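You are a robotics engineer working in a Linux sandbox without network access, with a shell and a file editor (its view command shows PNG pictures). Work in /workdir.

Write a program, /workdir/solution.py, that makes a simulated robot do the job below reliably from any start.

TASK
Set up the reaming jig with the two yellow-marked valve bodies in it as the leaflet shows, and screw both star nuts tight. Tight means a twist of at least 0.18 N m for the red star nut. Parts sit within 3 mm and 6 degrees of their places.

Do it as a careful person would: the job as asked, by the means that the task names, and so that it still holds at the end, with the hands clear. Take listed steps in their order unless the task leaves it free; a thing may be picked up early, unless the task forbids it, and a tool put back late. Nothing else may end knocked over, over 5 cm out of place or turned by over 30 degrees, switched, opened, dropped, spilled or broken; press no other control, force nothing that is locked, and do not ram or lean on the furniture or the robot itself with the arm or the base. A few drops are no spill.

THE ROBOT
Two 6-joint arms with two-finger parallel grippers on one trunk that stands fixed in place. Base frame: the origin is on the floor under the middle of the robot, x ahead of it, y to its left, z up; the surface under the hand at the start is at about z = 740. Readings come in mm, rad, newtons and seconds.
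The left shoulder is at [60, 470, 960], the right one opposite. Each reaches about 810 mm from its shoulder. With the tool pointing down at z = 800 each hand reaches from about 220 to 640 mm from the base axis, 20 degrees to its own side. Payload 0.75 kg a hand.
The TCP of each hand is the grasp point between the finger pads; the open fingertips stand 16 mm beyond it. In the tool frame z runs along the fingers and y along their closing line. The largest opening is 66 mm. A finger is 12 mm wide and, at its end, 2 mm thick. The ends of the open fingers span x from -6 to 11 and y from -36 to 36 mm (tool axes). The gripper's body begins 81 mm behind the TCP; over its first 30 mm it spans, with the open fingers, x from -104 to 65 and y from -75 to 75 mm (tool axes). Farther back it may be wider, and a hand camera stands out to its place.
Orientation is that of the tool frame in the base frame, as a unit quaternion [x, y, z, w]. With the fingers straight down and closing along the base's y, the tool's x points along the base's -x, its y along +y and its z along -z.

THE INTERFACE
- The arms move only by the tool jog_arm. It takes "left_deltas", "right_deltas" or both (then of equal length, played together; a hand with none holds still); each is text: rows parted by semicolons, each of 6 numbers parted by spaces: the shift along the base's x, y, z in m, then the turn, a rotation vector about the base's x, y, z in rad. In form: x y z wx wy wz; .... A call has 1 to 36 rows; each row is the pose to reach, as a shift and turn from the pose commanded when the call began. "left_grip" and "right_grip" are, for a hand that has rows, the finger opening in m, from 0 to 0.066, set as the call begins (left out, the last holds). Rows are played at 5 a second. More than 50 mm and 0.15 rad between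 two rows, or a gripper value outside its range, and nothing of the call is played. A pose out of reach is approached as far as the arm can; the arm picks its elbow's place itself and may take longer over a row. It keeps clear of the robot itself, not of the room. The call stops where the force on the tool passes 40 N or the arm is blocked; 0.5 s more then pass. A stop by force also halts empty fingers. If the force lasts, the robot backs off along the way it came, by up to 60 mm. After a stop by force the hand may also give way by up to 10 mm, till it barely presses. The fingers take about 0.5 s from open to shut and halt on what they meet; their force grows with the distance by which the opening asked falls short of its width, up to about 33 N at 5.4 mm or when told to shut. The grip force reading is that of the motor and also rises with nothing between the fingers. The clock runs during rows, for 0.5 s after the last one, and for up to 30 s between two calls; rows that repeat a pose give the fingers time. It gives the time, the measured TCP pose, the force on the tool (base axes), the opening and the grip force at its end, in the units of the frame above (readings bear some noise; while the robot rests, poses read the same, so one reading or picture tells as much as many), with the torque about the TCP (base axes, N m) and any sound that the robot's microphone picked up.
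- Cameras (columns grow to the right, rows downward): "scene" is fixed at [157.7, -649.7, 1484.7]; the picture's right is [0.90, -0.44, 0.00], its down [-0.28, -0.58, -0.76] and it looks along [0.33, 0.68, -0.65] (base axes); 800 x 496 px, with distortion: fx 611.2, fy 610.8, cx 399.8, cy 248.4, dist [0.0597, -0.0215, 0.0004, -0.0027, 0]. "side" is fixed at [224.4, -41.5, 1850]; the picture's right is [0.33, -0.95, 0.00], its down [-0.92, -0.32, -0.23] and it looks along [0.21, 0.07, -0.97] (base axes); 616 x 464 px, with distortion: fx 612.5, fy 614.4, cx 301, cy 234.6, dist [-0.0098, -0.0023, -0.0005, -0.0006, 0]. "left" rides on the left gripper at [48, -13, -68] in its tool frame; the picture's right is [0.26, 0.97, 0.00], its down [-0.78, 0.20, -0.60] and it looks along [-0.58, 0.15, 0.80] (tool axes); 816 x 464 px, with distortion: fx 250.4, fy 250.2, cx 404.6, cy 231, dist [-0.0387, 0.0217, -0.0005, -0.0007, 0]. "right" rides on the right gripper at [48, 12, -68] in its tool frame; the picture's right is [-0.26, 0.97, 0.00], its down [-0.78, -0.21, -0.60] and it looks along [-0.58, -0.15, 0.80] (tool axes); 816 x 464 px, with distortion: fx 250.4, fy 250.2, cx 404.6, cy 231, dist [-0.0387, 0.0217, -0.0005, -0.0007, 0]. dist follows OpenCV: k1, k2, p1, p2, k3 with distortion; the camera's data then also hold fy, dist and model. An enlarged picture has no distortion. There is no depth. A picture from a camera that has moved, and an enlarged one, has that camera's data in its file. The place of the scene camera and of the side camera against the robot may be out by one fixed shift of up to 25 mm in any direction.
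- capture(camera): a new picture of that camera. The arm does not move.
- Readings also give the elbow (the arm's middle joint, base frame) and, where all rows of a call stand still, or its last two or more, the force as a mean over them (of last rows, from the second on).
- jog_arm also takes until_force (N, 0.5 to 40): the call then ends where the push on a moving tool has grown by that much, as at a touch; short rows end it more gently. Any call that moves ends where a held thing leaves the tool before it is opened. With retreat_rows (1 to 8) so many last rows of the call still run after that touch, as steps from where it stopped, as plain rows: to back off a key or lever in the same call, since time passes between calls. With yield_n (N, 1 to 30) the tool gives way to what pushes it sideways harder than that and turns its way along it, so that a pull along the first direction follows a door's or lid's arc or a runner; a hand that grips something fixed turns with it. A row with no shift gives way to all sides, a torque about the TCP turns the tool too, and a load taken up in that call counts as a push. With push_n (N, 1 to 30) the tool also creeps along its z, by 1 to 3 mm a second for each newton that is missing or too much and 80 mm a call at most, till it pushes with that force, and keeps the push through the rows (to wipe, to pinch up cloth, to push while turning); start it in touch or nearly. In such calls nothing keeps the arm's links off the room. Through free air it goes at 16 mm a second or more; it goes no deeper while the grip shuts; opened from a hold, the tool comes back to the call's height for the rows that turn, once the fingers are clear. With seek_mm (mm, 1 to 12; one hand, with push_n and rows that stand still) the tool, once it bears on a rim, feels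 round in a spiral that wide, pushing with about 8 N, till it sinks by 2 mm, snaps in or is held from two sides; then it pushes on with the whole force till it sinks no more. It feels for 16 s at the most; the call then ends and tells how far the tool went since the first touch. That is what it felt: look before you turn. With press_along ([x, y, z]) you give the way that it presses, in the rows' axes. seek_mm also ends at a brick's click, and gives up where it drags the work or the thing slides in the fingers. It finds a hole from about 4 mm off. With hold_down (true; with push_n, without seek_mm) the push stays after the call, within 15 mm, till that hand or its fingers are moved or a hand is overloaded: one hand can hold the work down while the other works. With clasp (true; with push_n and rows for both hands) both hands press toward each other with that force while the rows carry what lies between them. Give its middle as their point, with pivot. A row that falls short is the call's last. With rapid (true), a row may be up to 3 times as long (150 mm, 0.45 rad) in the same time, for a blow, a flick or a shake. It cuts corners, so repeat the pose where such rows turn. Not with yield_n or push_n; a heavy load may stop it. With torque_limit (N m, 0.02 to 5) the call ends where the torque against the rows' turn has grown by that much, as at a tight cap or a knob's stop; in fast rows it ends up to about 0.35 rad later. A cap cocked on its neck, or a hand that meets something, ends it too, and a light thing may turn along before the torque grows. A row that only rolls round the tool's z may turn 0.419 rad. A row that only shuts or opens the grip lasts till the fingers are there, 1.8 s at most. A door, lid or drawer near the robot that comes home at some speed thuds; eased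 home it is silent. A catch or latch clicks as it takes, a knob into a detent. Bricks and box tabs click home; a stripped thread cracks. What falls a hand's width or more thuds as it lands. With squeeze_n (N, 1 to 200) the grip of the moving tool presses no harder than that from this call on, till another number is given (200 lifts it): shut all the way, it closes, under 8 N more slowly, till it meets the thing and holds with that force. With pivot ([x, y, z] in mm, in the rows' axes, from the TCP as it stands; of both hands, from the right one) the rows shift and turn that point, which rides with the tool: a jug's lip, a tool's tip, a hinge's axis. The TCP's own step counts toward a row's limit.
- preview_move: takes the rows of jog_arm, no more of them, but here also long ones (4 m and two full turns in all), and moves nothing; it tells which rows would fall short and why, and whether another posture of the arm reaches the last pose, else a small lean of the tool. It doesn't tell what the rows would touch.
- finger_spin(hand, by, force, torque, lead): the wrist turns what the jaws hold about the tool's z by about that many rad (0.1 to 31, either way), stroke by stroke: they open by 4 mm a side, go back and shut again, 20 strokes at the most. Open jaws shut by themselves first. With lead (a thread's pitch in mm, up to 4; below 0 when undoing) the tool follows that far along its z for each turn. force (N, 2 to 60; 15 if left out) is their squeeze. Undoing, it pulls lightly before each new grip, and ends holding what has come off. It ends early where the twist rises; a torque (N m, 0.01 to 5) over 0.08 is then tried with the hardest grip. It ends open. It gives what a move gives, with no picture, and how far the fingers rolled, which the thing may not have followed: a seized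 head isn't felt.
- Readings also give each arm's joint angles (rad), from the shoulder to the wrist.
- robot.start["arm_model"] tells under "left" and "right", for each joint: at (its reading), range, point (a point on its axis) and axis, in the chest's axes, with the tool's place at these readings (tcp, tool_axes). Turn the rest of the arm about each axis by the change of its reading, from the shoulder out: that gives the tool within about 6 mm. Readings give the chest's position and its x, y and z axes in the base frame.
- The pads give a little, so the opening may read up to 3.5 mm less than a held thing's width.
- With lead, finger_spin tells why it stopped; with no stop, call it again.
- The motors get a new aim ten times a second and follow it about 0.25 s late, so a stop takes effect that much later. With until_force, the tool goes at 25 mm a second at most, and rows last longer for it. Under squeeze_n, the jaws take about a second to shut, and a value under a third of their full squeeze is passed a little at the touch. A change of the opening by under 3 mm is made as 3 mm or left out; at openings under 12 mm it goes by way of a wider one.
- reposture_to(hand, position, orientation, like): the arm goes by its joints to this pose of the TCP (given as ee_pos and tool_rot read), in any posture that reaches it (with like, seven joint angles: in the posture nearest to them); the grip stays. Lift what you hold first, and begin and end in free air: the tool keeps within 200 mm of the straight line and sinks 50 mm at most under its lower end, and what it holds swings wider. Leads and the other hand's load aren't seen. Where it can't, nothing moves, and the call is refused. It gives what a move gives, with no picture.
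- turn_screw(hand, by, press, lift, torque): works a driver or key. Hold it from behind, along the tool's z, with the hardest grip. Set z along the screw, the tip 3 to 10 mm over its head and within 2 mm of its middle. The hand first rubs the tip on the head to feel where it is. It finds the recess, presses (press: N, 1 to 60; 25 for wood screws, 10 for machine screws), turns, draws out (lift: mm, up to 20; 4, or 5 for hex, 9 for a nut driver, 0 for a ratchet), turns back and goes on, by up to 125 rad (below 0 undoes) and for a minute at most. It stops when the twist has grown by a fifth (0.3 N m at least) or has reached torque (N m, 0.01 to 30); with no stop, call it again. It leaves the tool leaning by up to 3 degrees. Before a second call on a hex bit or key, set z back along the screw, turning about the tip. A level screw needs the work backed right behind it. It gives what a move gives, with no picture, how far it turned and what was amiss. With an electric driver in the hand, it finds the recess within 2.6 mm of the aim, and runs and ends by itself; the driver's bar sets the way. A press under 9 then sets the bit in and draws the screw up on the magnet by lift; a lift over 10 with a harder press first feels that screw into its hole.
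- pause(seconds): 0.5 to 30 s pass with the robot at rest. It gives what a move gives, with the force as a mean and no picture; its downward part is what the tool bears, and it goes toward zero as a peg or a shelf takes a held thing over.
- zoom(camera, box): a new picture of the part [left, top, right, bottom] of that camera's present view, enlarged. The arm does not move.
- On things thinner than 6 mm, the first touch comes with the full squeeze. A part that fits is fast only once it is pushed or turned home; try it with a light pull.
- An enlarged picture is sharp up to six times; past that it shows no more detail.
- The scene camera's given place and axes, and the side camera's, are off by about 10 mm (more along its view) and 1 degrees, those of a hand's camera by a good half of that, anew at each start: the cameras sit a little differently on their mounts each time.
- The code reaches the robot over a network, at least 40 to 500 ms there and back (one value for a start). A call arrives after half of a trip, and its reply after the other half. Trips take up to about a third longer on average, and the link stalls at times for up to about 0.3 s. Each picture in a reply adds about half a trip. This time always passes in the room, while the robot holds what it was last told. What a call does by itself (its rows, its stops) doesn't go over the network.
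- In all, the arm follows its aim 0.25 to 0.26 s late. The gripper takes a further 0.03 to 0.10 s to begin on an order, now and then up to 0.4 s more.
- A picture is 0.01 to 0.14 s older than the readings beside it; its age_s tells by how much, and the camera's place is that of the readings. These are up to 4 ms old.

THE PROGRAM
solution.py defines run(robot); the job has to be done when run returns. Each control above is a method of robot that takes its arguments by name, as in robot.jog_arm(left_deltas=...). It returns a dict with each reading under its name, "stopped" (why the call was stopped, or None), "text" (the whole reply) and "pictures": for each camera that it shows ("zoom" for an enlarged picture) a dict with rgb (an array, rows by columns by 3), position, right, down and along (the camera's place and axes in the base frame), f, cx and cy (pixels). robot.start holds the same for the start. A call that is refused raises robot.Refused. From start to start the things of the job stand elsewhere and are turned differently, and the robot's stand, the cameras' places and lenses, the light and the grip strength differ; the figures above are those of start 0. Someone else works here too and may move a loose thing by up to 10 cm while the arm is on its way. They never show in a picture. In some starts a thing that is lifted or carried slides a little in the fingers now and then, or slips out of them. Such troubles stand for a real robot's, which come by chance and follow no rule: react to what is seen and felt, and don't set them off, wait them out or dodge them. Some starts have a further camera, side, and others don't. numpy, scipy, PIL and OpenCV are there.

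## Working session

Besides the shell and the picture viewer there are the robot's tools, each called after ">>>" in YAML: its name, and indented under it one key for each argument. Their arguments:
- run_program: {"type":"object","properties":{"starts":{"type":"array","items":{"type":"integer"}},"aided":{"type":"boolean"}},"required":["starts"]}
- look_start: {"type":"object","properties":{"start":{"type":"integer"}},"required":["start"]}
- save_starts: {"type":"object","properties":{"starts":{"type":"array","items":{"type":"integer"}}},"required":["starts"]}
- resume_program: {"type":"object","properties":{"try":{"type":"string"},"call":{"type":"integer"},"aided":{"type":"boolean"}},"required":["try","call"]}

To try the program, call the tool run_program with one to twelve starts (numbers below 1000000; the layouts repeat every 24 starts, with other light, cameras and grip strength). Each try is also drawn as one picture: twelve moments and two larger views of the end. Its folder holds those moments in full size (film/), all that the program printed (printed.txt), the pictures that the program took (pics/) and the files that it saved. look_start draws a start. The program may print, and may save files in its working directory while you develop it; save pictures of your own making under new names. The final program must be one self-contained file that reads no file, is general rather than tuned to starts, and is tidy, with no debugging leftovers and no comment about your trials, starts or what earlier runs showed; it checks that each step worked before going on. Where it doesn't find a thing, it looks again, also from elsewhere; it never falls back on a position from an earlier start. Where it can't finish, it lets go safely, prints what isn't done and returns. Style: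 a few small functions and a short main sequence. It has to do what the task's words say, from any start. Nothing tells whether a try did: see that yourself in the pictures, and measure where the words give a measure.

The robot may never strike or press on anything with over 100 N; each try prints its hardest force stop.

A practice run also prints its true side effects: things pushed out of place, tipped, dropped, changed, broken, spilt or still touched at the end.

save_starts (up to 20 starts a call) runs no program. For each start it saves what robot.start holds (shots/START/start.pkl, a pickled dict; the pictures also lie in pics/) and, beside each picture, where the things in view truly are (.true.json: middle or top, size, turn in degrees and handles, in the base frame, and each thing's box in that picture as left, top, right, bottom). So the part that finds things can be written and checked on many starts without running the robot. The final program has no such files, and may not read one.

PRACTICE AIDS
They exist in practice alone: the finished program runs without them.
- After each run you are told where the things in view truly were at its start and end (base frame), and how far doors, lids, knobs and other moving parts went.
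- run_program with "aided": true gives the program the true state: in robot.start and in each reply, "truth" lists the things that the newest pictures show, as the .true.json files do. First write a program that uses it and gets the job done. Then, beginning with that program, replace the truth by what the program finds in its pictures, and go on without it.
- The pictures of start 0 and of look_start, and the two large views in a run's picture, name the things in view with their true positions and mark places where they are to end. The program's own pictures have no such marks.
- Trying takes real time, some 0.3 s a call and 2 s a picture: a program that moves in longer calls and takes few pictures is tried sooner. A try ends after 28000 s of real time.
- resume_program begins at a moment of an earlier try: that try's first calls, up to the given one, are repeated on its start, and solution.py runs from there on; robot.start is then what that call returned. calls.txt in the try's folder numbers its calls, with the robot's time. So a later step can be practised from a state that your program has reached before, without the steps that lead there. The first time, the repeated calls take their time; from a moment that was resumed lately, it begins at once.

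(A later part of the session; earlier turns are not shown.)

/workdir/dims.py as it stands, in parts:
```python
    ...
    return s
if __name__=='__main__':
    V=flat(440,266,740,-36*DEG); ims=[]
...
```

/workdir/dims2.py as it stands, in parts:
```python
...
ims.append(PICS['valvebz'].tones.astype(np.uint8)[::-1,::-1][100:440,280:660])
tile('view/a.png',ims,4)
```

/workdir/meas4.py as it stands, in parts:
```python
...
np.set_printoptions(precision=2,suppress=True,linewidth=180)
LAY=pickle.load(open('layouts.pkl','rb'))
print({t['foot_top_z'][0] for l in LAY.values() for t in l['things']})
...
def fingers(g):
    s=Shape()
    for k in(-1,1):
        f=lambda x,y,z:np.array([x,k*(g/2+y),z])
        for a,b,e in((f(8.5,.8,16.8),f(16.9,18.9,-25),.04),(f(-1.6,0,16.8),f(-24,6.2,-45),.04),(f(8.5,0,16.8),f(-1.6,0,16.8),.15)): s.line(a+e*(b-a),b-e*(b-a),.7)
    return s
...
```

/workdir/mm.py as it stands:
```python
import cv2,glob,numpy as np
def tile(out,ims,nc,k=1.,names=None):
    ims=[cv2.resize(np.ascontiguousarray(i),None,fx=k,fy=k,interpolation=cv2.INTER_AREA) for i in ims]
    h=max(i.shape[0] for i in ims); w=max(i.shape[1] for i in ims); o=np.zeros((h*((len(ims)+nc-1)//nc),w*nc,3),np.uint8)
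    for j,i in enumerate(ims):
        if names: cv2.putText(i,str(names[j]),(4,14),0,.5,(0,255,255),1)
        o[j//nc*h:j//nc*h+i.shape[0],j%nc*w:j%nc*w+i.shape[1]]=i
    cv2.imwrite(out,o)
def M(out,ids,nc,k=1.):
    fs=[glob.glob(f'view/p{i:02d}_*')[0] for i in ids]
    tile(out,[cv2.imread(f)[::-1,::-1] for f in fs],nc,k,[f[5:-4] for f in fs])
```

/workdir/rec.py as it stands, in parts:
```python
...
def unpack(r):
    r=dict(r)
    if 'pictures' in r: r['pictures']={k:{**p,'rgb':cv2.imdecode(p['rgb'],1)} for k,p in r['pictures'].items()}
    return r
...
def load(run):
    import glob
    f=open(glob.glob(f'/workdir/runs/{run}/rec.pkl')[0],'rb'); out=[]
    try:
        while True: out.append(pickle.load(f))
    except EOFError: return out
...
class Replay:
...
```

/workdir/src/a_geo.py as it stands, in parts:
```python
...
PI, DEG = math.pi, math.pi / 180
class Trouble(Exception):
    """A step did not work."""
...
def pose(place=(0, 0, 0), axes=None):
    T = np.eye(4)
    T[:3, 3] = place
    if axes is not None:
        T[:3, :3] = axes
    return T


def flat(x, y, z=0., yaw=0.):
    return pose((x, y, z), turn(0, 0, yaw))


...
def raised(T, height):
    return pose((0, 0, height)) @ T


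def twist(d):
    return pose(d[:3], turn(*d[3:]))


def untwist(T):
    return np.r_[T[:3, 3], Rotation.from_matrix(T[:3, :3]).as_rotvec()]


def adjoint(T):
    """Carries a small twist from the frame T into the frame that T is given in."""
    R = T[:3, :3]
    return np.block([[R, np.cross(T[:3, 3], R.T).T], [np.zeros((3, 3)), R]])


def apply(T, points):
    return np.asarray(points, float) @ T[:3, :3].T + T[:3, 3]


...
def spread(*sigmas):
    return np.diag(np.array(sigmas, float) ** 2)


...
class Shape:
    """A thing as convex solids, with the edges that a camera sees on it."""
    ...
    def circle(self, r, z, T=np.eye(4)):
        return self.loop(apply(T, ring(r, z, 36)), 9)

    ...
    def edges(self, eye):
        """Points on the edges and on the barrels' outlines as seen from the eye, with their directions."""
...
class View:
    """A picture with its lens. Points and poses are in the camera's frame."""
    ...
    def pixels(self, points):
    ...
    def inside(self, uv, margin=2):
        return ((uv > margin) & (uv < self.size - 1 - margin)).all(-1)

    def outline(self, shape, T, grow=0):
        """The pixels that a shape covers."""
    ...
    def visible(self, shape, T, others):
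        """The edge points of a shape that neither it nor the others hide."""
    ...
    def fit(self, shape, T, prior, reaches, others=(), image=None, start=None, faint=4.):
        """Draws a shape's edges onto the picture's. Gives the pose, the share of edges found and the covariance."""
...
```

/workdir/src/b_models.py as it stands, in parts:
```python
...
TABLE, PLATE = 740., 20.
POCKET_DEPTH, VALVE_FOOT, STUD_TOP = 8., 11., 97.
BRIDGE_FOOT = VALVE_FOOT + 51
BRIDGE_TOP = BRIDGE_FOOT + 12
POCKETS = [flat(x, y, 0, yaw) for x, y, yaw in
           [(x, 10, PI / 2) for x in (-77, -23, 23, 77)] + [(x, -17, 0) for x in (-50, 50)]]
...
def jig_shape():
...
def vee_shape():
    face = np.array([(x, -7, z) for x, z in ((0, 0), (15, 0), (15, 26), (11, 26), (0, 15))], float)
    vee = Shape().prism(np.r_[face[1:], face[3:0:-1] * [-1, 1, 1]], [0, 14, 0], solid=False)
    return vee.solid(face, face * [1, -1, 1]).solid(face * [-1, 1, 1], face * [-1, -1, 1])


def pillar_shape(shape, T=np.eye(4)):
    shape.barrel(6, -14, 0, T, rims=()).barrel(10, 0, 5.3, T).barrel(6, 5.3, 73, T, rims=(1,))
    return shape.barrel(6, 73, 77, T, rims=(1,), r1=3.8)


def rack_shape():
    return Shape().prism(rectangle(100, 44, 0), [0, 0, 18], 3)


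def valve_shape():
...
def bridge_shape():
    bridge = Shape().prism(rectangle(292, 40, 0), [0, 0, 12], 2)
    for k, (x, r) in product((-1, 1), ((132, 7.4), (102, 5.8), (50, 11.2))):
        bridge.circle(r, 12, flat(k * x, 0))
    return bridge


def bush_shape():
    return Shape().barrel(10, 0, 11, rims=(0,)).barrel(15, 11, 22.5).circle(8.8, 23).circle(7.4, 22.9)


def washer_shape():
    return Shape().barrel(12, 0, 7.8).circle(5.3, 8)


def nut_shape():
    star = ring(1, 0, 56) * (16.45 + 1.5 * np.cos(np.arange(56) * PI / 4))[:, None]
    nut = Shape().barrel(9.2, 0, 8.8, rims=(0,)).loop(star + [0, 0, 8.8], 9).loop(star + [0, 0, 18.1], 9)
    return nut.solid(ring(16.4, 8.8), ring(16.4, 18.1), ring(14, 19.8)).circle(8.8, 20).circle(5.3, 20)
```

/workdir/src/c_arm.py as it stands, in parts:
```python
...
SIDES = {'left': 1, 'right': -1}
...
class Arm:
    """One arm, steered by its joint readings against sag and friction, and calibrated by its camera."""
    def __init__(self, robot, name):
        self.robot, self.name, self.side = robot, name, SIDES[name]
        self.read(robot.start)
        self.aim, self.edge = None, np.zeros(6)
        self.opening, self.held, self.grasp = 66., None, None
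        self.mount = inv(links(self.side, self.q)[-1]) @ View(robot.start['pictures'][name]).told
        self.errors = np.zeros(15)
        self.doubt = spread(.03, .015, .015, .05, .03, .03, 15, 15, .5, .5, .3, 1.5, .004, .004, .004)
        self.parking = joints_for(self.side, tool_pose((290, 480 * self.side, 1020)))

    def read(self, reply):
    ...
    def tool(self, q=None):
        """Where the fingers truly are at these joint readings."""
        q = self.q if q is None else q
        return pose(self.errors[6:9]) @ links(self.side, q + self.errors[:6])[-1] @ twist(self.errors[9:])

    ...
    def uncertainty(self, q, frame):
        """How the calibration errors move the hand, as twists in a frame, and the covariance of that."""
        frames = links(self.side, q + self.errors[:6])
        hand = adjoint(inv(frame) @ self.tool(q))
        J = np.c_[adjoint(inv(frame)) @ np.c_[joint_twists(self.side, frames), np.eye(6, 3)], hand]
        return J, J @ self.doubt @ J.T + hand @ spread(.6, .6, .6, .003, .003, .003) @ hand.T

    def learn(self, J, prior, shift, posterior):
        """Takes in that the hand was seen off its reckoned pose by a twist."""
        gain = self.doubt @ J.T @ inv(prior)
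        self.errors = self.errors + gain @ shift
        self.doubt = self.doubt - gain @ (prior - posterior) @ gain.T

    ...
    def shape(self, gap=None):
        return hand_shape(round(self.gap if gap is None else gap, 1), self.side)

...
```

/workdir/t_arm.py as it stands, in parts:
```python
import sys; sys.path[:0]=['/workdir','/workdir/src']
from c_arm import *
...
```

```bash
cd /workdir && cat runs/010_start0/log.txt
```

```text
zero 1 [  0.0   0.0   0.0   0.0   0.0   0.0] | [ -0.1   1.1  -2.4  -0.1   0.1   2.0] | [  0.5  -0.3   0.2]
zero 1 [  0.0   0.0   0.0   0.0   0.0   0.0] | [  0.0   0.1  -0.2   0.0  -0.3   0.0] | [  0.1  -0.1   0.0]
zero 1 [  0.0   0.0   0.0   0.0   0.0   0.0] | [  0.0   0.2  -0.5   0.0  -1.7   2.0] | [  0.3  -0.3   0.0]
big 3 [ 30.0  30.0 -30.0  30.0  30.0  30.0] | [ 23.9  26.2 -27.6  24.6  24.3  28.0] | [-10.0 -13.5  -4.9]
same 1 [  2.0   2.0  -2.0   2.0   2.0   2.0] | [  1.4   1.9  -2.4   0.7   4.8   0.0] | [ -0.9  -0.3  -0.2]
same 1 [  2.0   2.0  -2.0   2.0   2.0   2.0] | [  3.7   1.1  -1.2   1.6  -0.5   3.0] | [ -1.2  -1.8  -0.2]
same 1 [  2.0   2.0  -2.0   2.0   2.0   2.0] | [  1.2   0.7  -0.8   0.2   0.9   4.0] | [ -0.4  -0.4  -0.1]
same 1 [  2.0   2.0  -2.0   2.0   2.0   2.0] | [  0.5   5.3  -6.3  10.7   5.1   0.0] | [ -1.3  -2.1  -0.7]
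same 1 [  2.0   2.0  -2.0   2.0   2.0   2.0] | [  0.2   0.4  -0.9   0.1   0.3   0.0] | [  0.0  -0.2   0.0]
same 1 [  2.0   2.0  -2.0   2.0   2.0   2.0] | [  4.8  -0.3   0.4   1.1  -0.0   2.0] | [ -1.9  -1.9   0.0]
same 1 [  2.0   2.0  -2.0   2.0   2.0   2.0] | [  2.6   3.8  -3.9   1.1   6.8   1.0] | [ -1.4  -0.8  -0.7]
same 1 [  2.0   2.0  -2.0   2.0   2.0   2.0] | [  0.3   0.0  -0.1   1.9  -0.1   0.0] | [ -0.3  -0.4   0.0]
zero 1 [  0.0   0.0   0.0   0.0   0.0   0.0] | [  0.1   0.0  -0.1   0.1  -0.2   0.0] | [ -0.0  -0.1   0.0]
zero 1 [  0.0   0.0   0.0   0.0   0.0   0.0] | [  0.0   0.1   0.1  -0.0  -0.1   0.0] | [ -0.0   0.0  -0.1]
back 1 [ -3.0  -3.0   3.0  -3.0  -3.0  -3.0] | [ -0.0   0.4  -0.2   0.0   0.2   0.0] | [  0.0  -0.0  -0.1]
back 1 [ -3.0  -3.0   3.0  -3.0  -3.0  -3.0] | [  0.1  -0.3   0.5  -6.9  -3.1   0.0] | [  1.3   0.6  -0.0]
back 1 [ -3.0  -3.0   3.0  -3.0  -3.0  -3.0] | [ -4.6   0.3  -0.7   1.3  -0.1  -3.0] | [  1.5   1.4   0.1]
back 1 [ -3.0  -3.0   3.0  -3.0  -3.0  -3.0] | [ -4.2   0.7   0.2   0.6  -5.5  -4.0] | [  2.1   0.8  -0.4]
back 1 [ -3.0  -3.0   3.0  -3.0  -3.0  -3.0] | [ -1.5  -0.0   0.3  -7.5   0.3  -1.0] | [  1.4   1.7  -0.1]
back 1 [ -3.0  -3.0   3.0  -3.0  -3.0  -3.0] | [ -5.5   0.2   0.4   0.6  -0.3  -4.0] | [  1.7   2.0  -0.2]
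back 1 [ -3.0  -3.0   3.0  -3.0  -3.0  -3.0] | [ -2.1  -1.2   5.9  -8.8  -7.6  -2.0] | [  1.9   2.0  -1.2]
back 1 [ -3.0  -3.0   3.0  -3.0  -3.0  -3.0] | [ -2.3   0.2   0.3  -0.4  -0.0  -5.0] | [  0.8   1.0  -0.2]
back 1 [ -3.0  -3.0   3.0  -3.0  -3.0  -3.0] | [ -0.4  -0.1   8.7  -0.4  -8.3   0.0] | [ -0.3   0.6  -2.5]
back 1 [ -3.0  -3.0   3.0  -3.0  -3.0  -3.0] | [ -5.2  -0.6   0.3   0.7   0.8  -3.0] | [  1.5   2.0   0.3]
same 4 [ -2.0  -2.0   2.0  -2.0  -2.0  -2.0] | [ -1.6  -0.6   2.7 -10.5  -3.7  -4.0] | [  1.9   2.1  -0.5]
same 4 [ -2.0  -2.0   2.0  -2.0  -2.0  -2.0] | [ -0.7  -0.7   0.4   1.0  -0.0   0.0] | [  0.1   0.2   0.2]
same 4 [ -2.0  -2.0   2.0  -2.0  -2.0  -2.0] | [ -1.9  -1.4   1.7  -1.2  -0.7   0.0] | [  0.6   1.1   0.2]
same 4 [ -2.0  -2.0   2.0  -2.0  -2.0  -2.0] | [ -1.2  -5.9   6.7  -2.0  -7.1  -2.0] | [  0.6   0.8   1.0]
same 4 [ -2.0  -2.0   2.0  -2.0  -2.0  -2.0] | [ -4.1  -0.8   0.8   0.8  -0.7  -3.0] | [  1.2   1.5   0.1]
q0 1 [ -2.0   0.0   0.0   0.0   0.0   0.0] | [ -1.8  -0.5   0.0  -0.3   0.8  -2.0] | [  0.5   0.8   0.2]
q0 1 [ -2.0   0.0   0.0   0.0   0.0   0.0] | [ -2.8  -1.2   1.4   0.5  -0.5  -2.0] | [  0.7   1.2   0.2]
q0 1 [ -2.0   0.0   0.0   0.0   0.0   0.0] | [  0.0  -0.4   0.2  -0.0  -0.2   0.0] | [ -0.0   0.0   0.1]
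q0 1 [ -2.0   0.0   0.0   0.0   0.0   0.0] | [ -1.8   0.3   0.1  -0.7  -0.4  -3.0] | [  0.7   0.8  -0.2]
q0 1 [ -2.0   0.0   0.0   0.0   0.0   0.0] | [ -4.2  -1.1   0.3   0.8   0.8  -2.0] | [  1.1   1.6   0.5]
q5 1 [  0.0   0.0   0.0   0.0   0.0  -4.0] | [ -0.7  -0.1  -0.9   0.2   1.4   0.0] | [  0.2   0.3   0.3]
q5 1 [  0.0   0.0   0.0   0.0   0.0  -4.0] | [ -0.1  -0.2  -0.3  -0.1   0.0   0.0] | [  0.1  -0.0   0.2]
q5 1 [  0.0   0.0   0.0   0.0   0.0  -4.0] | [  0.0  -0.0  -0.0   0.0  -0.4  -7.0] | [  0.1  -0.1   0.0]
q5 1 [  0.0   0.0   0.0   0.0   0.0  -4.0] | [ -0.1  -0.1  -0.2  -0.1  -0.1   0.0] | [  0.1  -0.0   0.1]
q5 1 [  0.0   0.0   0.0   0.0   0.0  -4.0] | [  0.4  -0.7  -0.2  -0.8  -0.0  -8.0] | [  0.1  -0.1   0.4]
```

```bash
cd /workdir/src && cat >> b_models.py <<'EOF'


class Kind:
    """A sort of thing. Its frame has the origin under its middle as it stands in the jig.

    turns: how many yaws are as good as each other; period: the yaw after which it looks the same;
    holds: (yaw of the closing line, width, height of the fingertips); entry: the way from first touch to its seat;
    tipped: turns that lay it on its other faces.
    """

    def __init__(self, name, shape, colour, period, turns=1, holds=(), seats=(), entry=0., weight=0., tipped=()):
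        self.name, self.shape, self.colour, self.period, self.turns = name, shape, colour, period, turns
        self.holds, self.seats, self.entry, self.weight = holds, seats, entry, weight
        self.corners = np.concatenate(shape.corners)
        self.middle = (self.corners.min(0) + self.corners.max(0)) / 2
        self.radius = norm(self.corners - self.middle, axis=1).max()
        self.rests = [raised(R, -apply(R, self.corners)[:, 2].min()) for R in (np.eye(4), *tipped)]


def pair(x, z):
    return [flat(-x, 10, z), flat(x, 10, z)]


JIG = Kind('jig', jig_shape(), 'steel', 2 * PI)
RACK = Kind('rack', rack_shape(), 'steel', PI)
RACK_HOLES = [flat(-25, 0, 18), flat(25, 0, 18)]
FULL_RACK = Kind('full rack', pillar_shape(pillar_shape(rack_shape(), RACK_HOLES[0]), RACK_HOLES[1]), 'steel', PI)
VEE = Kind('vee block', vee_shape(), 'black', PI, 2, [(PI / 2, 30, 15), (0, 14, 11.5)],
           [raised(pocket, -POCKET_DEPTH) for pocket in POCKETS], POCKET_DEPTH, .7)
PILLAR = Kind('guide pillar', pillar_shape(Shape()), 'steel', 0, 24, [(0, 12, 54)], pair(132, 0), 14, .8)
VALVE = Kind('valve body', valve_shape(), 'brass', 2 * PI, 1, [(k * PI / 12, 27, 37.5) for k in range(24)],
             pair(50, VALVE_FOOT), 8, 2.)
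BRIDGE = Kind('bridge plate', bridge_shape(), 'blue', PI, 2, [(0, 40, 2)], [flat(0, 10, BRIDGE_FOOT)],
              STUD_TOP - BRIDGE_FOOT, 3.4)
BUSH = Kind('guide bush', bush_shape(), 'steel', 0, 24, [(0, 30, 13)], pair(50, BRIDGE_TOP - 11), 11, .5)
WASHER = Kind('washer', washer_shape(), 'brass', 0, 24, [(0, 24, 2)], pair(102, BRIDGE_TOP), STUD_TOP - BRIDGE_TOP, .3)
NUT = Kind('star nut', nut_shape(), 'red', 2 * PI / 7, 24, [(0, 35, 8.5)], pair(102, BRIDGE_TOP + 8),
           STUD_TOP - BRIDGE_TOP - 8, .3)
STEPS = [VEE, PILLAR, VALVE, BRIDGE, BUSH, WASHER, NUT]


class Thing:
    def __init__(self, kind, place, distance=0.):
        self.kind, self.place, self.distance = kind, place, distance

    @property
    def middle(self):
        return apply(self.place, self.kind.middle)
EOF
cat > d_see.py <<'EOF'
from c_arm import *  #dev


# ---------------------------------------------------------------- finding things

def colours(view):
    """Sorts the pixels by how they differ from the green mat."""
    tone = np.log(cv2.GaussianBlur(view.rgb.astype(np.float32), (0, 0), .7) + 10)
    hue = np.dstack([tone[..., 0] - tone[..., 1], tone[..., 2] - tone[..., 1], tone[..., 1]])
    green = (hue[..., 0] < -.15) & (hue[..., 1] < .03) & (view.rgb[..., 1] > 45)
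    red, blue, light = np.moveaxis(hue - (np.median(hue[green], 0) if green.any() else (-.28, -.12, 4.9)), 2, 0)
    masks = {'mat': (np.hypot(red, blue) < .09) & (light > -.8), 'blue': (blue > .28) & (red < 0),
             'red': (red > .55) & (blue > -.08), 'brass': (blue < -.06) & (red > .1)}
    grey = ~np.any(list(masks.values()), 0)
    masks.update(black=grey & (light < -.4), steel=grey & (light > -.65))
    return masks


def camera(view):
    return view.arm.tool(view.q) @ view.arm.mount


def in_view(view, things):
    """The hand and the things as shapes with their poses before the camera."""
    back = inv(camera(view))
    return [(view.hand, inv(view.arm.mount))] + [(thing.kind.shape, back @ thing.place) for thing in things]


def covered(view, shapes, grow):
    mask = np.any([view.outline(shape, T) for shape, T in shapes], 0).astype(np.uint8)
    return cv2.dilate(mask, np.ones((2 * grow + 1,) * 2, np.uint8)) > 0


def find_mount(views):
    """Where the camera sits on the hand, from the outlines of the fingers."""
    prior = spread(6, 6, 6, .012, .012, .012)
    told, fits = inv(views[0].arm.mount), []
    for view, x, y in product(views[:2], (-6, 0, 6), (-6, 0, 6)):
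        fits.append(view.fit(view.hand, told, prior, (20, 8, 4), image=view.tones[..., 1].clip(0, 150), start=told @ flat(x, y)))
    start = max(fits, key=lambda fit: fit[1])[0]
    fits = [view.fit(view.hand, told, prior, (4, 2), start=start) for view in views]
    good = [untwist(inv(start) @ T) for T, share, _ in fits if share > .7]
    if not good:
        raise Trouble('the fingers do not show in the picture')
    return inv(start @ twist(np.median(good, 0)))


def blobs(mask, hidden):
    """The separate patches of a mask, with their holes filled."""
    mask = cv2.morphologyEx((mask & ~hidden).astype(np.uint8), cv2.MORPH_CLOSE, np.ones((3, 3), np.uint8))
    mask = cv2.morphologyEx(mask, cv2.MORPH_OPEN, np.ones((2, 2), np.uint8), anchor=(0, 0))
    for contour in cv2.findContours(mask, cv2.RETR_EXTERNAL, cv2.CHAIN_APPROX_SIMPLE)[0]:
        if cv2.contourArea(contour) > 40:
            yield (cv2.drawContours(np.zeros_like(mask), [contour], 0, 1, -1) > 0) & ~hidden


def centre_of(mask):
    m = cv2.moments(mask.view(np.uint8), True)
    return np.array([m['m10'], m['m01']]) / max(m['m00'], 1)


def match(view, kind, rest, blob, hidden):
    """Lays a thing on the table so that its outline covers a patch. Gives how well it does, and the pose."""
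    eye, area = camera(view), np.count_nonzero(blob)
    back, middle = inv(eye), apply(rest, kind.middle)

    def on_table(mask):
        ray = eye[:3, :3] @ view.ray(centre_of(mask))
        return eye[:3, 3] + ray * (TABLE + middle[2] - eye[2, 3]) / min(ray[2], -.05)

    def trial(x, y, yaw):
        place = flat(x, y, TABLE, yaw) @ flat(*-middle[:2]) @ rest
        mask = view.outline(kind.shape, back @ place) & ~hidden
        both = np.count_nonzero(mask & blob)
        return both / (area + np.count_nonzero(mask) - both), place, mask, np.array([x, y, yaw])

    def centred(yaw):
        tried = trial(*target[:2], yaw)
        return trial(*(2 * target - on_table(tried[2]))[:2], yaw) if tried[0] > .1 else tried

    target = on_table(blob)
    size = area * (apply(back, target)[2] / view.focal[0] / kind.radius) ** 2
    if not .25 < size < 5 or norm(target[:2] - eye[:2, 3]) > 2.2 * (eye[2, 3] - TABLE):
        return 0., None
    period = kind.period if rest[2, 2] > .99 else 2 * PI
    best = max(map(centred, np.arange(0, period + 1e-6, PI / 9)), key=lambda tried: tried[0])
    steps = np.diag([kind.radius / 12, kind.radius / 12, .15 * (period > 0)])
    for step in (steps, steps, steps / 2, steps / 2, steps / 4, steps / 8) if best[0] > .4 else ():
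        for move in (*step, *-step):
            best = max(best, trial(*best[3] + move), key=lambda tried: tried[0]) if move.any() else best
    whole = np.count_nonzero(view.outline(kind.shape, back @ best[1]))
    shown = view.inside(view.pixels(apply(back @ best[1], kind.corners))).mean()
    return best[0] * (shown * np.count_nonzero(best[2]) > .55 * whole), best[1]


def refine(view, kind, place, others, slack=3., sink=2., lean=.008):
    """Fits a standing thing's edges. Gives its pose and the share of edges found."""
    eye = camera(view)
    T = inv(eye) @ place
    level = adjoint(inv(place) @ pose(apply(place, kind.middle)))
    prior = level @ spread(slack, slack, sink, lean, lean, slack / 20 if kind.period or place[2, 2] < .9 else 1e-4) @ level.T
    reach = min(12, max(3, slack * view.focal[0] / norm(T[:3, 3])))
    T, share, _ = view.fit(kind.shape, T, prior, (reach, max(reach / 2, 2), 2), others)
    return eye @ T, share


def sightings(view, kinds, fixed):
    """The things of these kinds that lie on the mat in a picture."""
    masks, others, found = colours(view), in_view(view, fixed), []
    hidden = covered(view, others, 3)
    for colour in ('blue', 'red', 'brass', 'black', 'steel'):
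        for blob in blobs(masks[colour], hidden):
            fits = [(*match(view, kind, rest, blob, hidden), kind) for kind in kinds if kind.colour == colour
                    for rest in kind.rests]
            overlap, place, kind = max(fits, key=lambda fit: fit[0], default=(0, None, None))
            if overlap < .62:
                continue
            place, share = refine(view, kind, place, others)
            T = inv(camera(view)) @ place
            around = view.outline(kind.shape, T, 6) & ~view.outline(kind.shape, T, 2) & ~hidden
            view.notes = getattr(view, 'notes', []) + [(kind, place, overlap, share, masks['mat'][around].mean())]  #dev
            if share > .4 and masks['mat'][around].mean() > .5:
                found.append(Thing(kind, place, norm(T[:3, 3]) / overlap ** 2))
                hidden = hidden | view.outline(kind.shape, T, 1)
    return found


def calibrate(view, jig, shape, others, reaches=(8, 4, 2), start=None):
    """Fits the jig's edges and teaches the arm by them. Gives the jig's pose as the hand reckons it, or None."""
    arm = view.arm
    J, prior = arm.uncertainty(view.q, jig)
    expected = inv(camera(view)) @ jig
    T, share, posterior = view.fit(shape, expected, prior, reaches, others, start=start)
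    shift = -untwist(inv(expected) @ T)
    view.cal = (share, shift, shift @ inv(prior) @ shift, T)  #dev
    if share < .5 or shift @ inv(prior) @ shift > 60:
        return None
    arm.learn(J, prior, shift, posterior)
    return camera(view) @ T


def find_jig(views):
    """The picture that shows the jig best, and the jig's pose before that camera."""
    fits = []
    for view in views:
        hand = in_view(view, [])
        hidden = covered(view, hand, 3)
        for blob in blobs(colours(view)['steel'], hidden):
            overlap, place = match(view, JIG, JIG.rests[0], blob, hidden)
            for yaw in (0, PI) if overlap > .6 else ():
                T = inv(camera(view)) @ place @ flat(0, 0, 0, yaw)
                T, share, _ = view.fit(JIG.shape, T, spread(10, 10, 10, .04, .04, .04), (12, 8, 4, 2), hand)
                fits.append((share * overlap ** .5, view, T))
    best = max(fits, key=lambda fit: fit[0], default=(0,))
    if best[0] < .5:
        raise Trouble('the jig was not found')
    return best[1:]
EOF
cd /workdir && cat > t_see.py <<'EOF'
import sys,time,pickle; sys.path[:0]=['/workdir','/workdir/src']
from d_see import *
from rec import *
from mm import tile
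np.set_printoptions(precision=2,suppress=True,linewidth=200)
LAY=pickle.load(open('layouts.pkl','rb'))
def getviews(run):
    log=load(run); R=Replay(run); arms={h:Arm(R,h) for h in SIDES}; V={h:[] for h in SIDES}; last=None
    for n,k,r in log:
        if n=='capture':
            a=arms[k['camera']]; a.read(last); v=View(unpack(r)['pictures'][a.name]); v.arm,v.q,v.hand=a,a.q,a.shape(); V[a.name].append(v)
        else: last=r
    return arms,V
def show(v,things):
    im=v.rgb[:,:,::-1].copy()
    for t in things:
        T=inv(camera(v))@t.place; P,_=v.visible(t.kind.shape,T,in_view(v,[]))
        for u in v.pixels(apply(T,P)): cv2.circle(im,(int(u[0]*16),int(u[1]*16)),6,(255,0,255),-1,cv2.LINE_AA,4)
    return im[::-1,::-1]
def classes(v):
    m=colours(v); im=np.zeros_like(v.rgb)+90
    for k,c in(('mat',(0,90,0)),('steel',(230,230,230)),('black',(0,0,0)),('brass',(0,200,255)),('red',(0,0,255)),('blue',(255,0,0))): im[m[k]]=c
    im[m['steel']&m['black']]=120; im[covered(v,in_view(v,[]),3)]=(70,0,70); return im[::-1,::-1]
if __name__=='__main__':
  for run in sys.argv[1:]:
    arms,V=getviews(run); jig=None; t0=time.time()
    for h,a in arms.items():
        a.mount=find_mount(V[h]); t1=time.time(); v,T=find_jig(V[h]); t2=time.time()
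        if jig is None: J=camera(v)@T; jig=flat(J[0,3],J[1,3],TABLE+PLATE,math.atan2(J[1,0],J[0,0])); print('jig',untwist(jig),LAY[int(run.split('start')[1])%24]['jig'][:2,3])
        calibrate(v,jig,JIG.shape,in_view(v,[]),(4,2),T); out=[]
        for w in sorted(V[h],key=lambda w:norm(w.q-v.q))[1:]: calibrate(w,jig,JIG.shape,in_view(w,[]),(16,8,4,2)); out.append('%.2f/%.0f'%(w.cal[0],w.cal[2]))
        print(h,V[h].index(v),*out,np.degrees(a.errors[:6]),a.errors[6:12],'%.1f %.1f %.1f'%(t1-t0,t2-t1,time.time()-t2)); t0=time.time()
    ims=[]
    for h in SIDES:
        for v in V[h]:
            F=sightings(v,[FULL_RACK,VEE,VALVE,BRIDGE,BUSH,WASHER,NUT],[Thing(JIG,jig)]); print(h[0],' '.join('%s(%d,%d)%d/%d/%d'%(k.name.split()[-1][:4] if k is not VEE else 'vee',p[0,3],p[1,3],o*100,s*100,m*100) for k,p,o,s,m in getattr(v,'notes',[])))
            ims.append((show(v,F+[Thing(JIG,jig)]),classes(v)))
    print(time.time()-t0)
    tile('view/a.png',[i for k in(1,4,9,12) for i in ims[k]],2)
EOF
rm -f view/a.png; python t_see.py 009_start7
```

```text
Traceback (most recent call last):
  File "/workdir/t_see.py", line 28, in <module>
    a.mount=find_mount(V[h]); t1=time.time(); v,T=find_jig(V[h]); t2=time.time()
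                                                  ~~~~~~~~^^^^^^
  File "/workdir/src/d_see.py", line 156, in find_jig
    raise Trouble('the jig was not found')
a_geo.Trouble: the jig was not found
```

View /workdir/view/a.png

```text
The path /workdir/view/a.png does not exist. Please provide a valid path.
```

```bash
cd /workdir; ls; wc -l src/*; cat src/a_geo.py
```

```text
__pycache__
cal_all.pkl
col1.py
dev.py
dims.py
dims2.py
ex1.py
fing0.py
fing1.py
fric.py
fric2.py
fric3.py
fric4.py
fric5.py
hull.py
hull12.pkl
hull5.pkl
kin.py
layouts.pkl
layouts.py
m.py
meas1.py
meas2.py
meas3.py
meas4.py
meas5.py
mm.py
mont.py
mont2.py
mounts.pkl
pics
rec.py
runs
shots
solution.py
src
start0
t_arm.py
t_see.py
view
vis.py
      0 src/__pycache__
    263 src/a_geo.py
    141 src/b_models.py
    186 src/c_arm.py
    157 src/d_see.py
    747 total
"""Sets up the reaming jig with two valve bodies, as its leaflet shows. Units: mm, rad, N."""
import math
from functools import lru_cache
from itertools import product

import cv2
import numpy as np
from numpy.linalg import inv, norm
from scipy.optimize import least_squares
from scipy.spatial import ConvexHull
from scipy.spatial.transform import Rotation

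PI, DEG = math.pi, math.pi / 180


class Trouble(Exception):
    """A step did not work."""


# ---------------------------------------------------------------- poses

def turn(x, y, z):
    """The rotation matrix of a rotation vector."""
    return cv2.Rodrigues(np.array([x, y, z], float))[0]


def pose(place=(0, 0, 0), axes=None):
    T = np.eye(4)
    T[:3, 3] = place
    if axes is not None:
        T[:3, :3] = axes
    return T


def flat(x, y, z=0., yaw=0.):
    return pose((x, y, z), turn(0, 0, yaw))


def spin(x, y, z):
    return pose(axes=turn(x, y, z))


def raised(T, height):
    return pose((0, 0, height)) @ T


def twist(d):
    return pose(d[:3], turn(*d[3:]))


def untwist(T):
    return np.r_[T[:3, 3], Rotation.from_matrix(T[:3, :3]).as_rotvec()]


def adjoint(T):
    """Carries a small twist from the frame T into the frame that T is given in."""
    R = T[:3, :3]
    return np.block([[R, np.cross(T[:3, 3], R.T).T], [np.zeros((3, 3)), R]])


def apply(T, points):
    return np.asarray(points, float) @ T[:3, :3].T + T[:3, 3]


def unit(v):
    return v / np.maximum(norm(v, axis=-1, keepdims=True), 1e-9)


def spread(*sigmas):
    return np.diag(np.array(sigmas, float) ** 2)


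def tilt(A, B):
    """The angle between the z axes of two poses."""
    return math.acos(min(1., max(-1., A[:3, 2] @ B[:3, 2])))


# ---------------------------------------------------------------- shapes

def ring(r, z, n=20, at=(0, 0)):
    a = np.arange(n) * 2 * PI / n
    return np.c_[at[0] + r * np.cos(a), at[1] + r * np.sin(a), np.full(n, float(z))]


def rectangle(w, d, z, at=(0, 0)):
    return np.array([[at[0] + a * w / 2, at[1] + b * d / 2, z] for a, b in ((-1, -1), (1, -1), (1, 1), (-1, 1))], float)


class Shape:
    """A thing as convex solids, with the edges that a camera sees on it."""

    def __init__(self):
        self.points, self.ways = np.zeros((0, 3)), np.zeros((0, 3))
        self.barrels, self.corners, self.faces = [], [], []

    def line(self, a, b, step=1.5):
        a, b = np.array(a, float), np.array(b, float)
        n = max(1, round(norm(b - a) / step))
        self.points = np.r_[self.points, a + np.outer((np.arange(n) + .5) / n, b - a)]
        self.ways = np.r_[self.ways, np.tile(unit(b - a), (n, 1))]
        return self

    def loop(self, corners, step=1.5):
        for a, b in zip(corners, np.roll(corners, -1, 0)):
            self.line(a, b, step)
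        return self

    def circle(self, r, z, T=np.eye(4)):
        return self.loop(apply(T, ring(r, z, 36)), 9)

    def solid(self, *corners):
        corners = np.concatenate(corners)
        self.corners.append(corners)
        self.faces.append(np.unique(ConvexHull(corners).equations.round(5), axis=0))
        return self

    def prism(self, base, rise, step=1.5, solid=True):
        top = base + rise
        self.loop(base, step).loop(top, step)
        for a, b in zip(base, top):
            self.line(a, b, step)
        return self.solid(base, top) if solid else self

    def barrel(self, r, z0, z1, T=np.eye(4), rims=(0, 1), r1=None):
        r1 = r if r1 is None else r1
        for k in rims:
            self.circle((r, r1)[k], (z0, z1)[k], T)
        self.barrels.append((T, r, r1, z0, z1))
        return self.solid(apply(T, ring(r, z0)), apply(T, ring(r1, z1)))

    def edges(self, eye):
        """Points on the edges and on the barrels' outlines as seen from the eye, with their directions."""
        points, ways = [self.points], [self.ways]
        for T, r0, r1, z0, z1 in self.barrels:
            x, y, z = apply(inv(T), eye)
            ratio = (r0 + (r1 - r0) * (z - z0) / (z1 - z0)) / max(math.hypot(x, y), 1e-6)
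            n = int((z1 - z0) / 1.5 + .25)
            for side in (-1, 1) if abs(ratio) < 1 and n else ():
                a = math.atan2(y, x) + side * math.acos(ratio)
                A, B = apply(T, [[r * math.cos(a), r * math.sin(a), h] for r, h in ((r0, z0), (r1, z1))])
                points.append(A + np.outer((np.arange(n) + .5) / n, B - A))
                ways.append(np.tile(unit(B - A), (n, 1)))
        return np.concatenate(points), np.concatenate(ways)

    def hides(self, eye, points, margin):
        """Which of the points lie behind the solids, grown by the margin."""
        hidden = np.zeros(len(points), bool)
        for faces in self.faces:
            slope = (points - eye) @ faces[:, :3].T
            t = -(faces[:, :3] @ eye + faces[:, 3] - margin) / np.where(np.abs(slope) < 1e-9, 1e-9, slope)
            hidden |= np.where(slope < 0, t, 0).max(1).clip(0) < np.where(slope >= 0, t, 1).min(1).clip(None, 1)
        return hidden

    def distance(self, points):
        """How far the nearest of the points stays outside the solids."""
        return min((faces[:, :3] @ points.T + faces[:, 3:]).max(0).min() for faces in self.faces)

    @lru_cache
    def skin(self):
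        """Points all over the surface, about 3 mm apart."""
        points = []
        for corners in self.corners:
            for a, b, c in corners[ConvexHull(corners).simplices]:
                n = int(max(norm(a - b), norm(b - c), norm(a - c)) / 2.5) + 1
                i, j = np.triu_indices(n + 1)
                points.append(a + np.outer(i / n, b - a) + np.outer(1 - j / n, c - a))
        points = np.concatenate(points)
        return points[np.unique((points / 3).round(), axis=0, return_index=True)[1]]


# ---------------------------------------------------------------- pictures

class View:
    """A picture with its lens. Points and poses are in the camera's frame."""

    def __init__(self, picture):
        self.rgb = picture['rgb']
        self.size = np.array(self.rgb.shape[1::-1])
        self.focal = np.array([picture['f'], picture.get('fy', picture['f'])])
        self.centre = np.array([picture['cx'], picture['cy']])
        self.dist = np.array(picture.get('dist', np.zeros(5)), float)
        axes = Rotation.from_matrix(np.c_[picture['right'], picture['down'], picture['along']])
        self.told = pose(picture['position'], axes.as_matrix())
        self.tones = cv2.GaussianBlur(np.sqrt(self.rgb.astype(np.float32) + 8) * 16, (0, 0), .6)

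    def pixels(self, points):
        z = np.maximum(points[..., 2], 1.)
        x, y = points[..., 0] / z, points[..., 1] / z
        k1, k2, p1, p2, _ = self.dist
        r = np.minimum(x * x + y * y, 5.)
        g = 1 + k1 * r + k2 * r * r
        bent = [x * g + 2 * p1 * x * y + p2 * (r + 2 * x * x), y * g + p1 * (r + 2 * y * y) + 2 * p2 * x * y]
        return np.stack(bent, -1) * self.focal + self.centre

    def ray(self, pixel):
        lens = np.r_[np.c_[np.diag(self.focal), self.centre], [[0, 0, 1]]]
        xy = cv2.undistortPointsIter(np.array([[pixel]], float), lens, self.dist, None, None, (3, 40, 1e-7))
        return np.r_[xy[0, 0], 1.]

    def inside(self, uv, margin=2):
        return ((uv > margin) & (uv < self.size - 1 - margin)).all(-1)

    def outline(self, shape, T, grow=0):
        """The pixels that a shape covers."""
        mask = np.zeros(self.rgb.shape[:2], np.uint8)
        for corners in shape.corners:
            points = apply(T, corners)
            if points[:, 2].max() > 5:
                hull = cv2.convexHull((self.pixels(points).clip(-4000, 4000) * 8).astype(np.int32))
                cv2.fillConvexPoly(mask, hull, 1, shift=3)
        return (cv2.dilate(mask, np.ones((2 * grow + 1,) * 2, np.uint8)) if grow else mask) > 0

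    def visible(self, shape, T, others):
        """The edge points of a shape that neither it nor the others hide."""
        eye = inv(T)[:3, 3]
        points, ways = shape.edges(eye)
        seen = apply(T, points)
        ok = (seen[:, 2] > 10) & self.inside(self.pixels(seen))
        ok[ok] = ~shape.hides(eye, points[ok], -.25)
        for other, place in others:
            back = inv(place)
            ok[ok] = ~other.hides(back[:3, 3], apply(back, seen[ok]), .8)
        return points[ok], ways[ok]

    def scan(self, T, points, ways, reach, image):
        """Steps in the image across each edge point: their offsets and strengths, and how a twist moves the point."""
        seen = apply(T, points)
        uv = self.pixels(seen)
        along = self.pixels(apply(T, points + .2 * ways)) - uv
        weight = np.minimum(norm(along, axis=1) * 4, 1)
        along = unit(along)
        across = np.c_[-along[:, 1], along[:, 0]]
        slide = np.stack([((self.pixels(seen + .1 * T[:3, k]) - uv) * across).sum(1) * 10 for k in range(3)], 1)
        steps = np.arange(-reach - 1, reach + 1.01, .5)
        grid = uv[:, None] + steps[:, None] * across[:, None]
        profile = sum(cv2.remap(image, (grid + k * along[:, None]).astype(np.float32), None, cv2.INTER_LINEAR,
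                                borderMode=cv2.BORDER_REPLICATE) for k in (-1, 0, 1)) / 3
        slope = np.sqrt((np.atleast_3d(profile[:, 2:] - profile[:, :-2]) ** 2).mean(2))
        a, b, c = slope[:, :-2], slope[:, 1:-1], slope[:, 2:]
        peak = (b > a) & (b >= c)
        offset = steps[2:-2] + .25 * (a - c) / np.minimum(a - 2 * b + c, -1e-6) * peak
        return np.c_[slide, np.cross(points, slide)], offset, b * peak, weight

    def fit(self, shape, T, prior, reaches, others=(), image=None, start=None, faint=4.):
        """Draws a shape's edges onto the picture's. Gives the pose, the share of edges found and the covariance."""
        guess, trust = T, inv(prior)
        T = T if start is None else start
        for reach in reaches:
            points, ways = self.visible(shape, T, others)
            if len(points) < 10:
                return T, 0., prior
            J, offset, step, weight = self.scan(T, points, ways, reach, self.tones if image is None else image)
            merit = step ** 2 / (step ** 2 + (2.5 * faint) ** 2) * (step > .6 * faint)
            merit *= np.sqrt(step / np.maximum(step.max(1, keepdims=True), 1e-6))
            moved, d = untwist(inv(guess) @ T), np.zeros(6)
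            for width in np.repeat(np.geomspace(max(reach / 2, .7), max(reach / 6, .6), 5), 2):
                match = merit * np.exp(-.5 * ((offset - (J @ d)[:, None]) / width) ** 2)
                total = match.sum(1) + 1e-9
                weighted = J.T * (weight * total / (total + .15) / (2 * width) ** 2)
                H = weighted @ J + trust
                d = np.linalg.solve(H, weighted @ ((match * offset).sum(1) / total) - trust @ moved)
            T = T @ twist(d)
        return T, float(weight @ (total > .15) / weight.sum()), inv(H)wc: src/__pycache__: Is a directory
```

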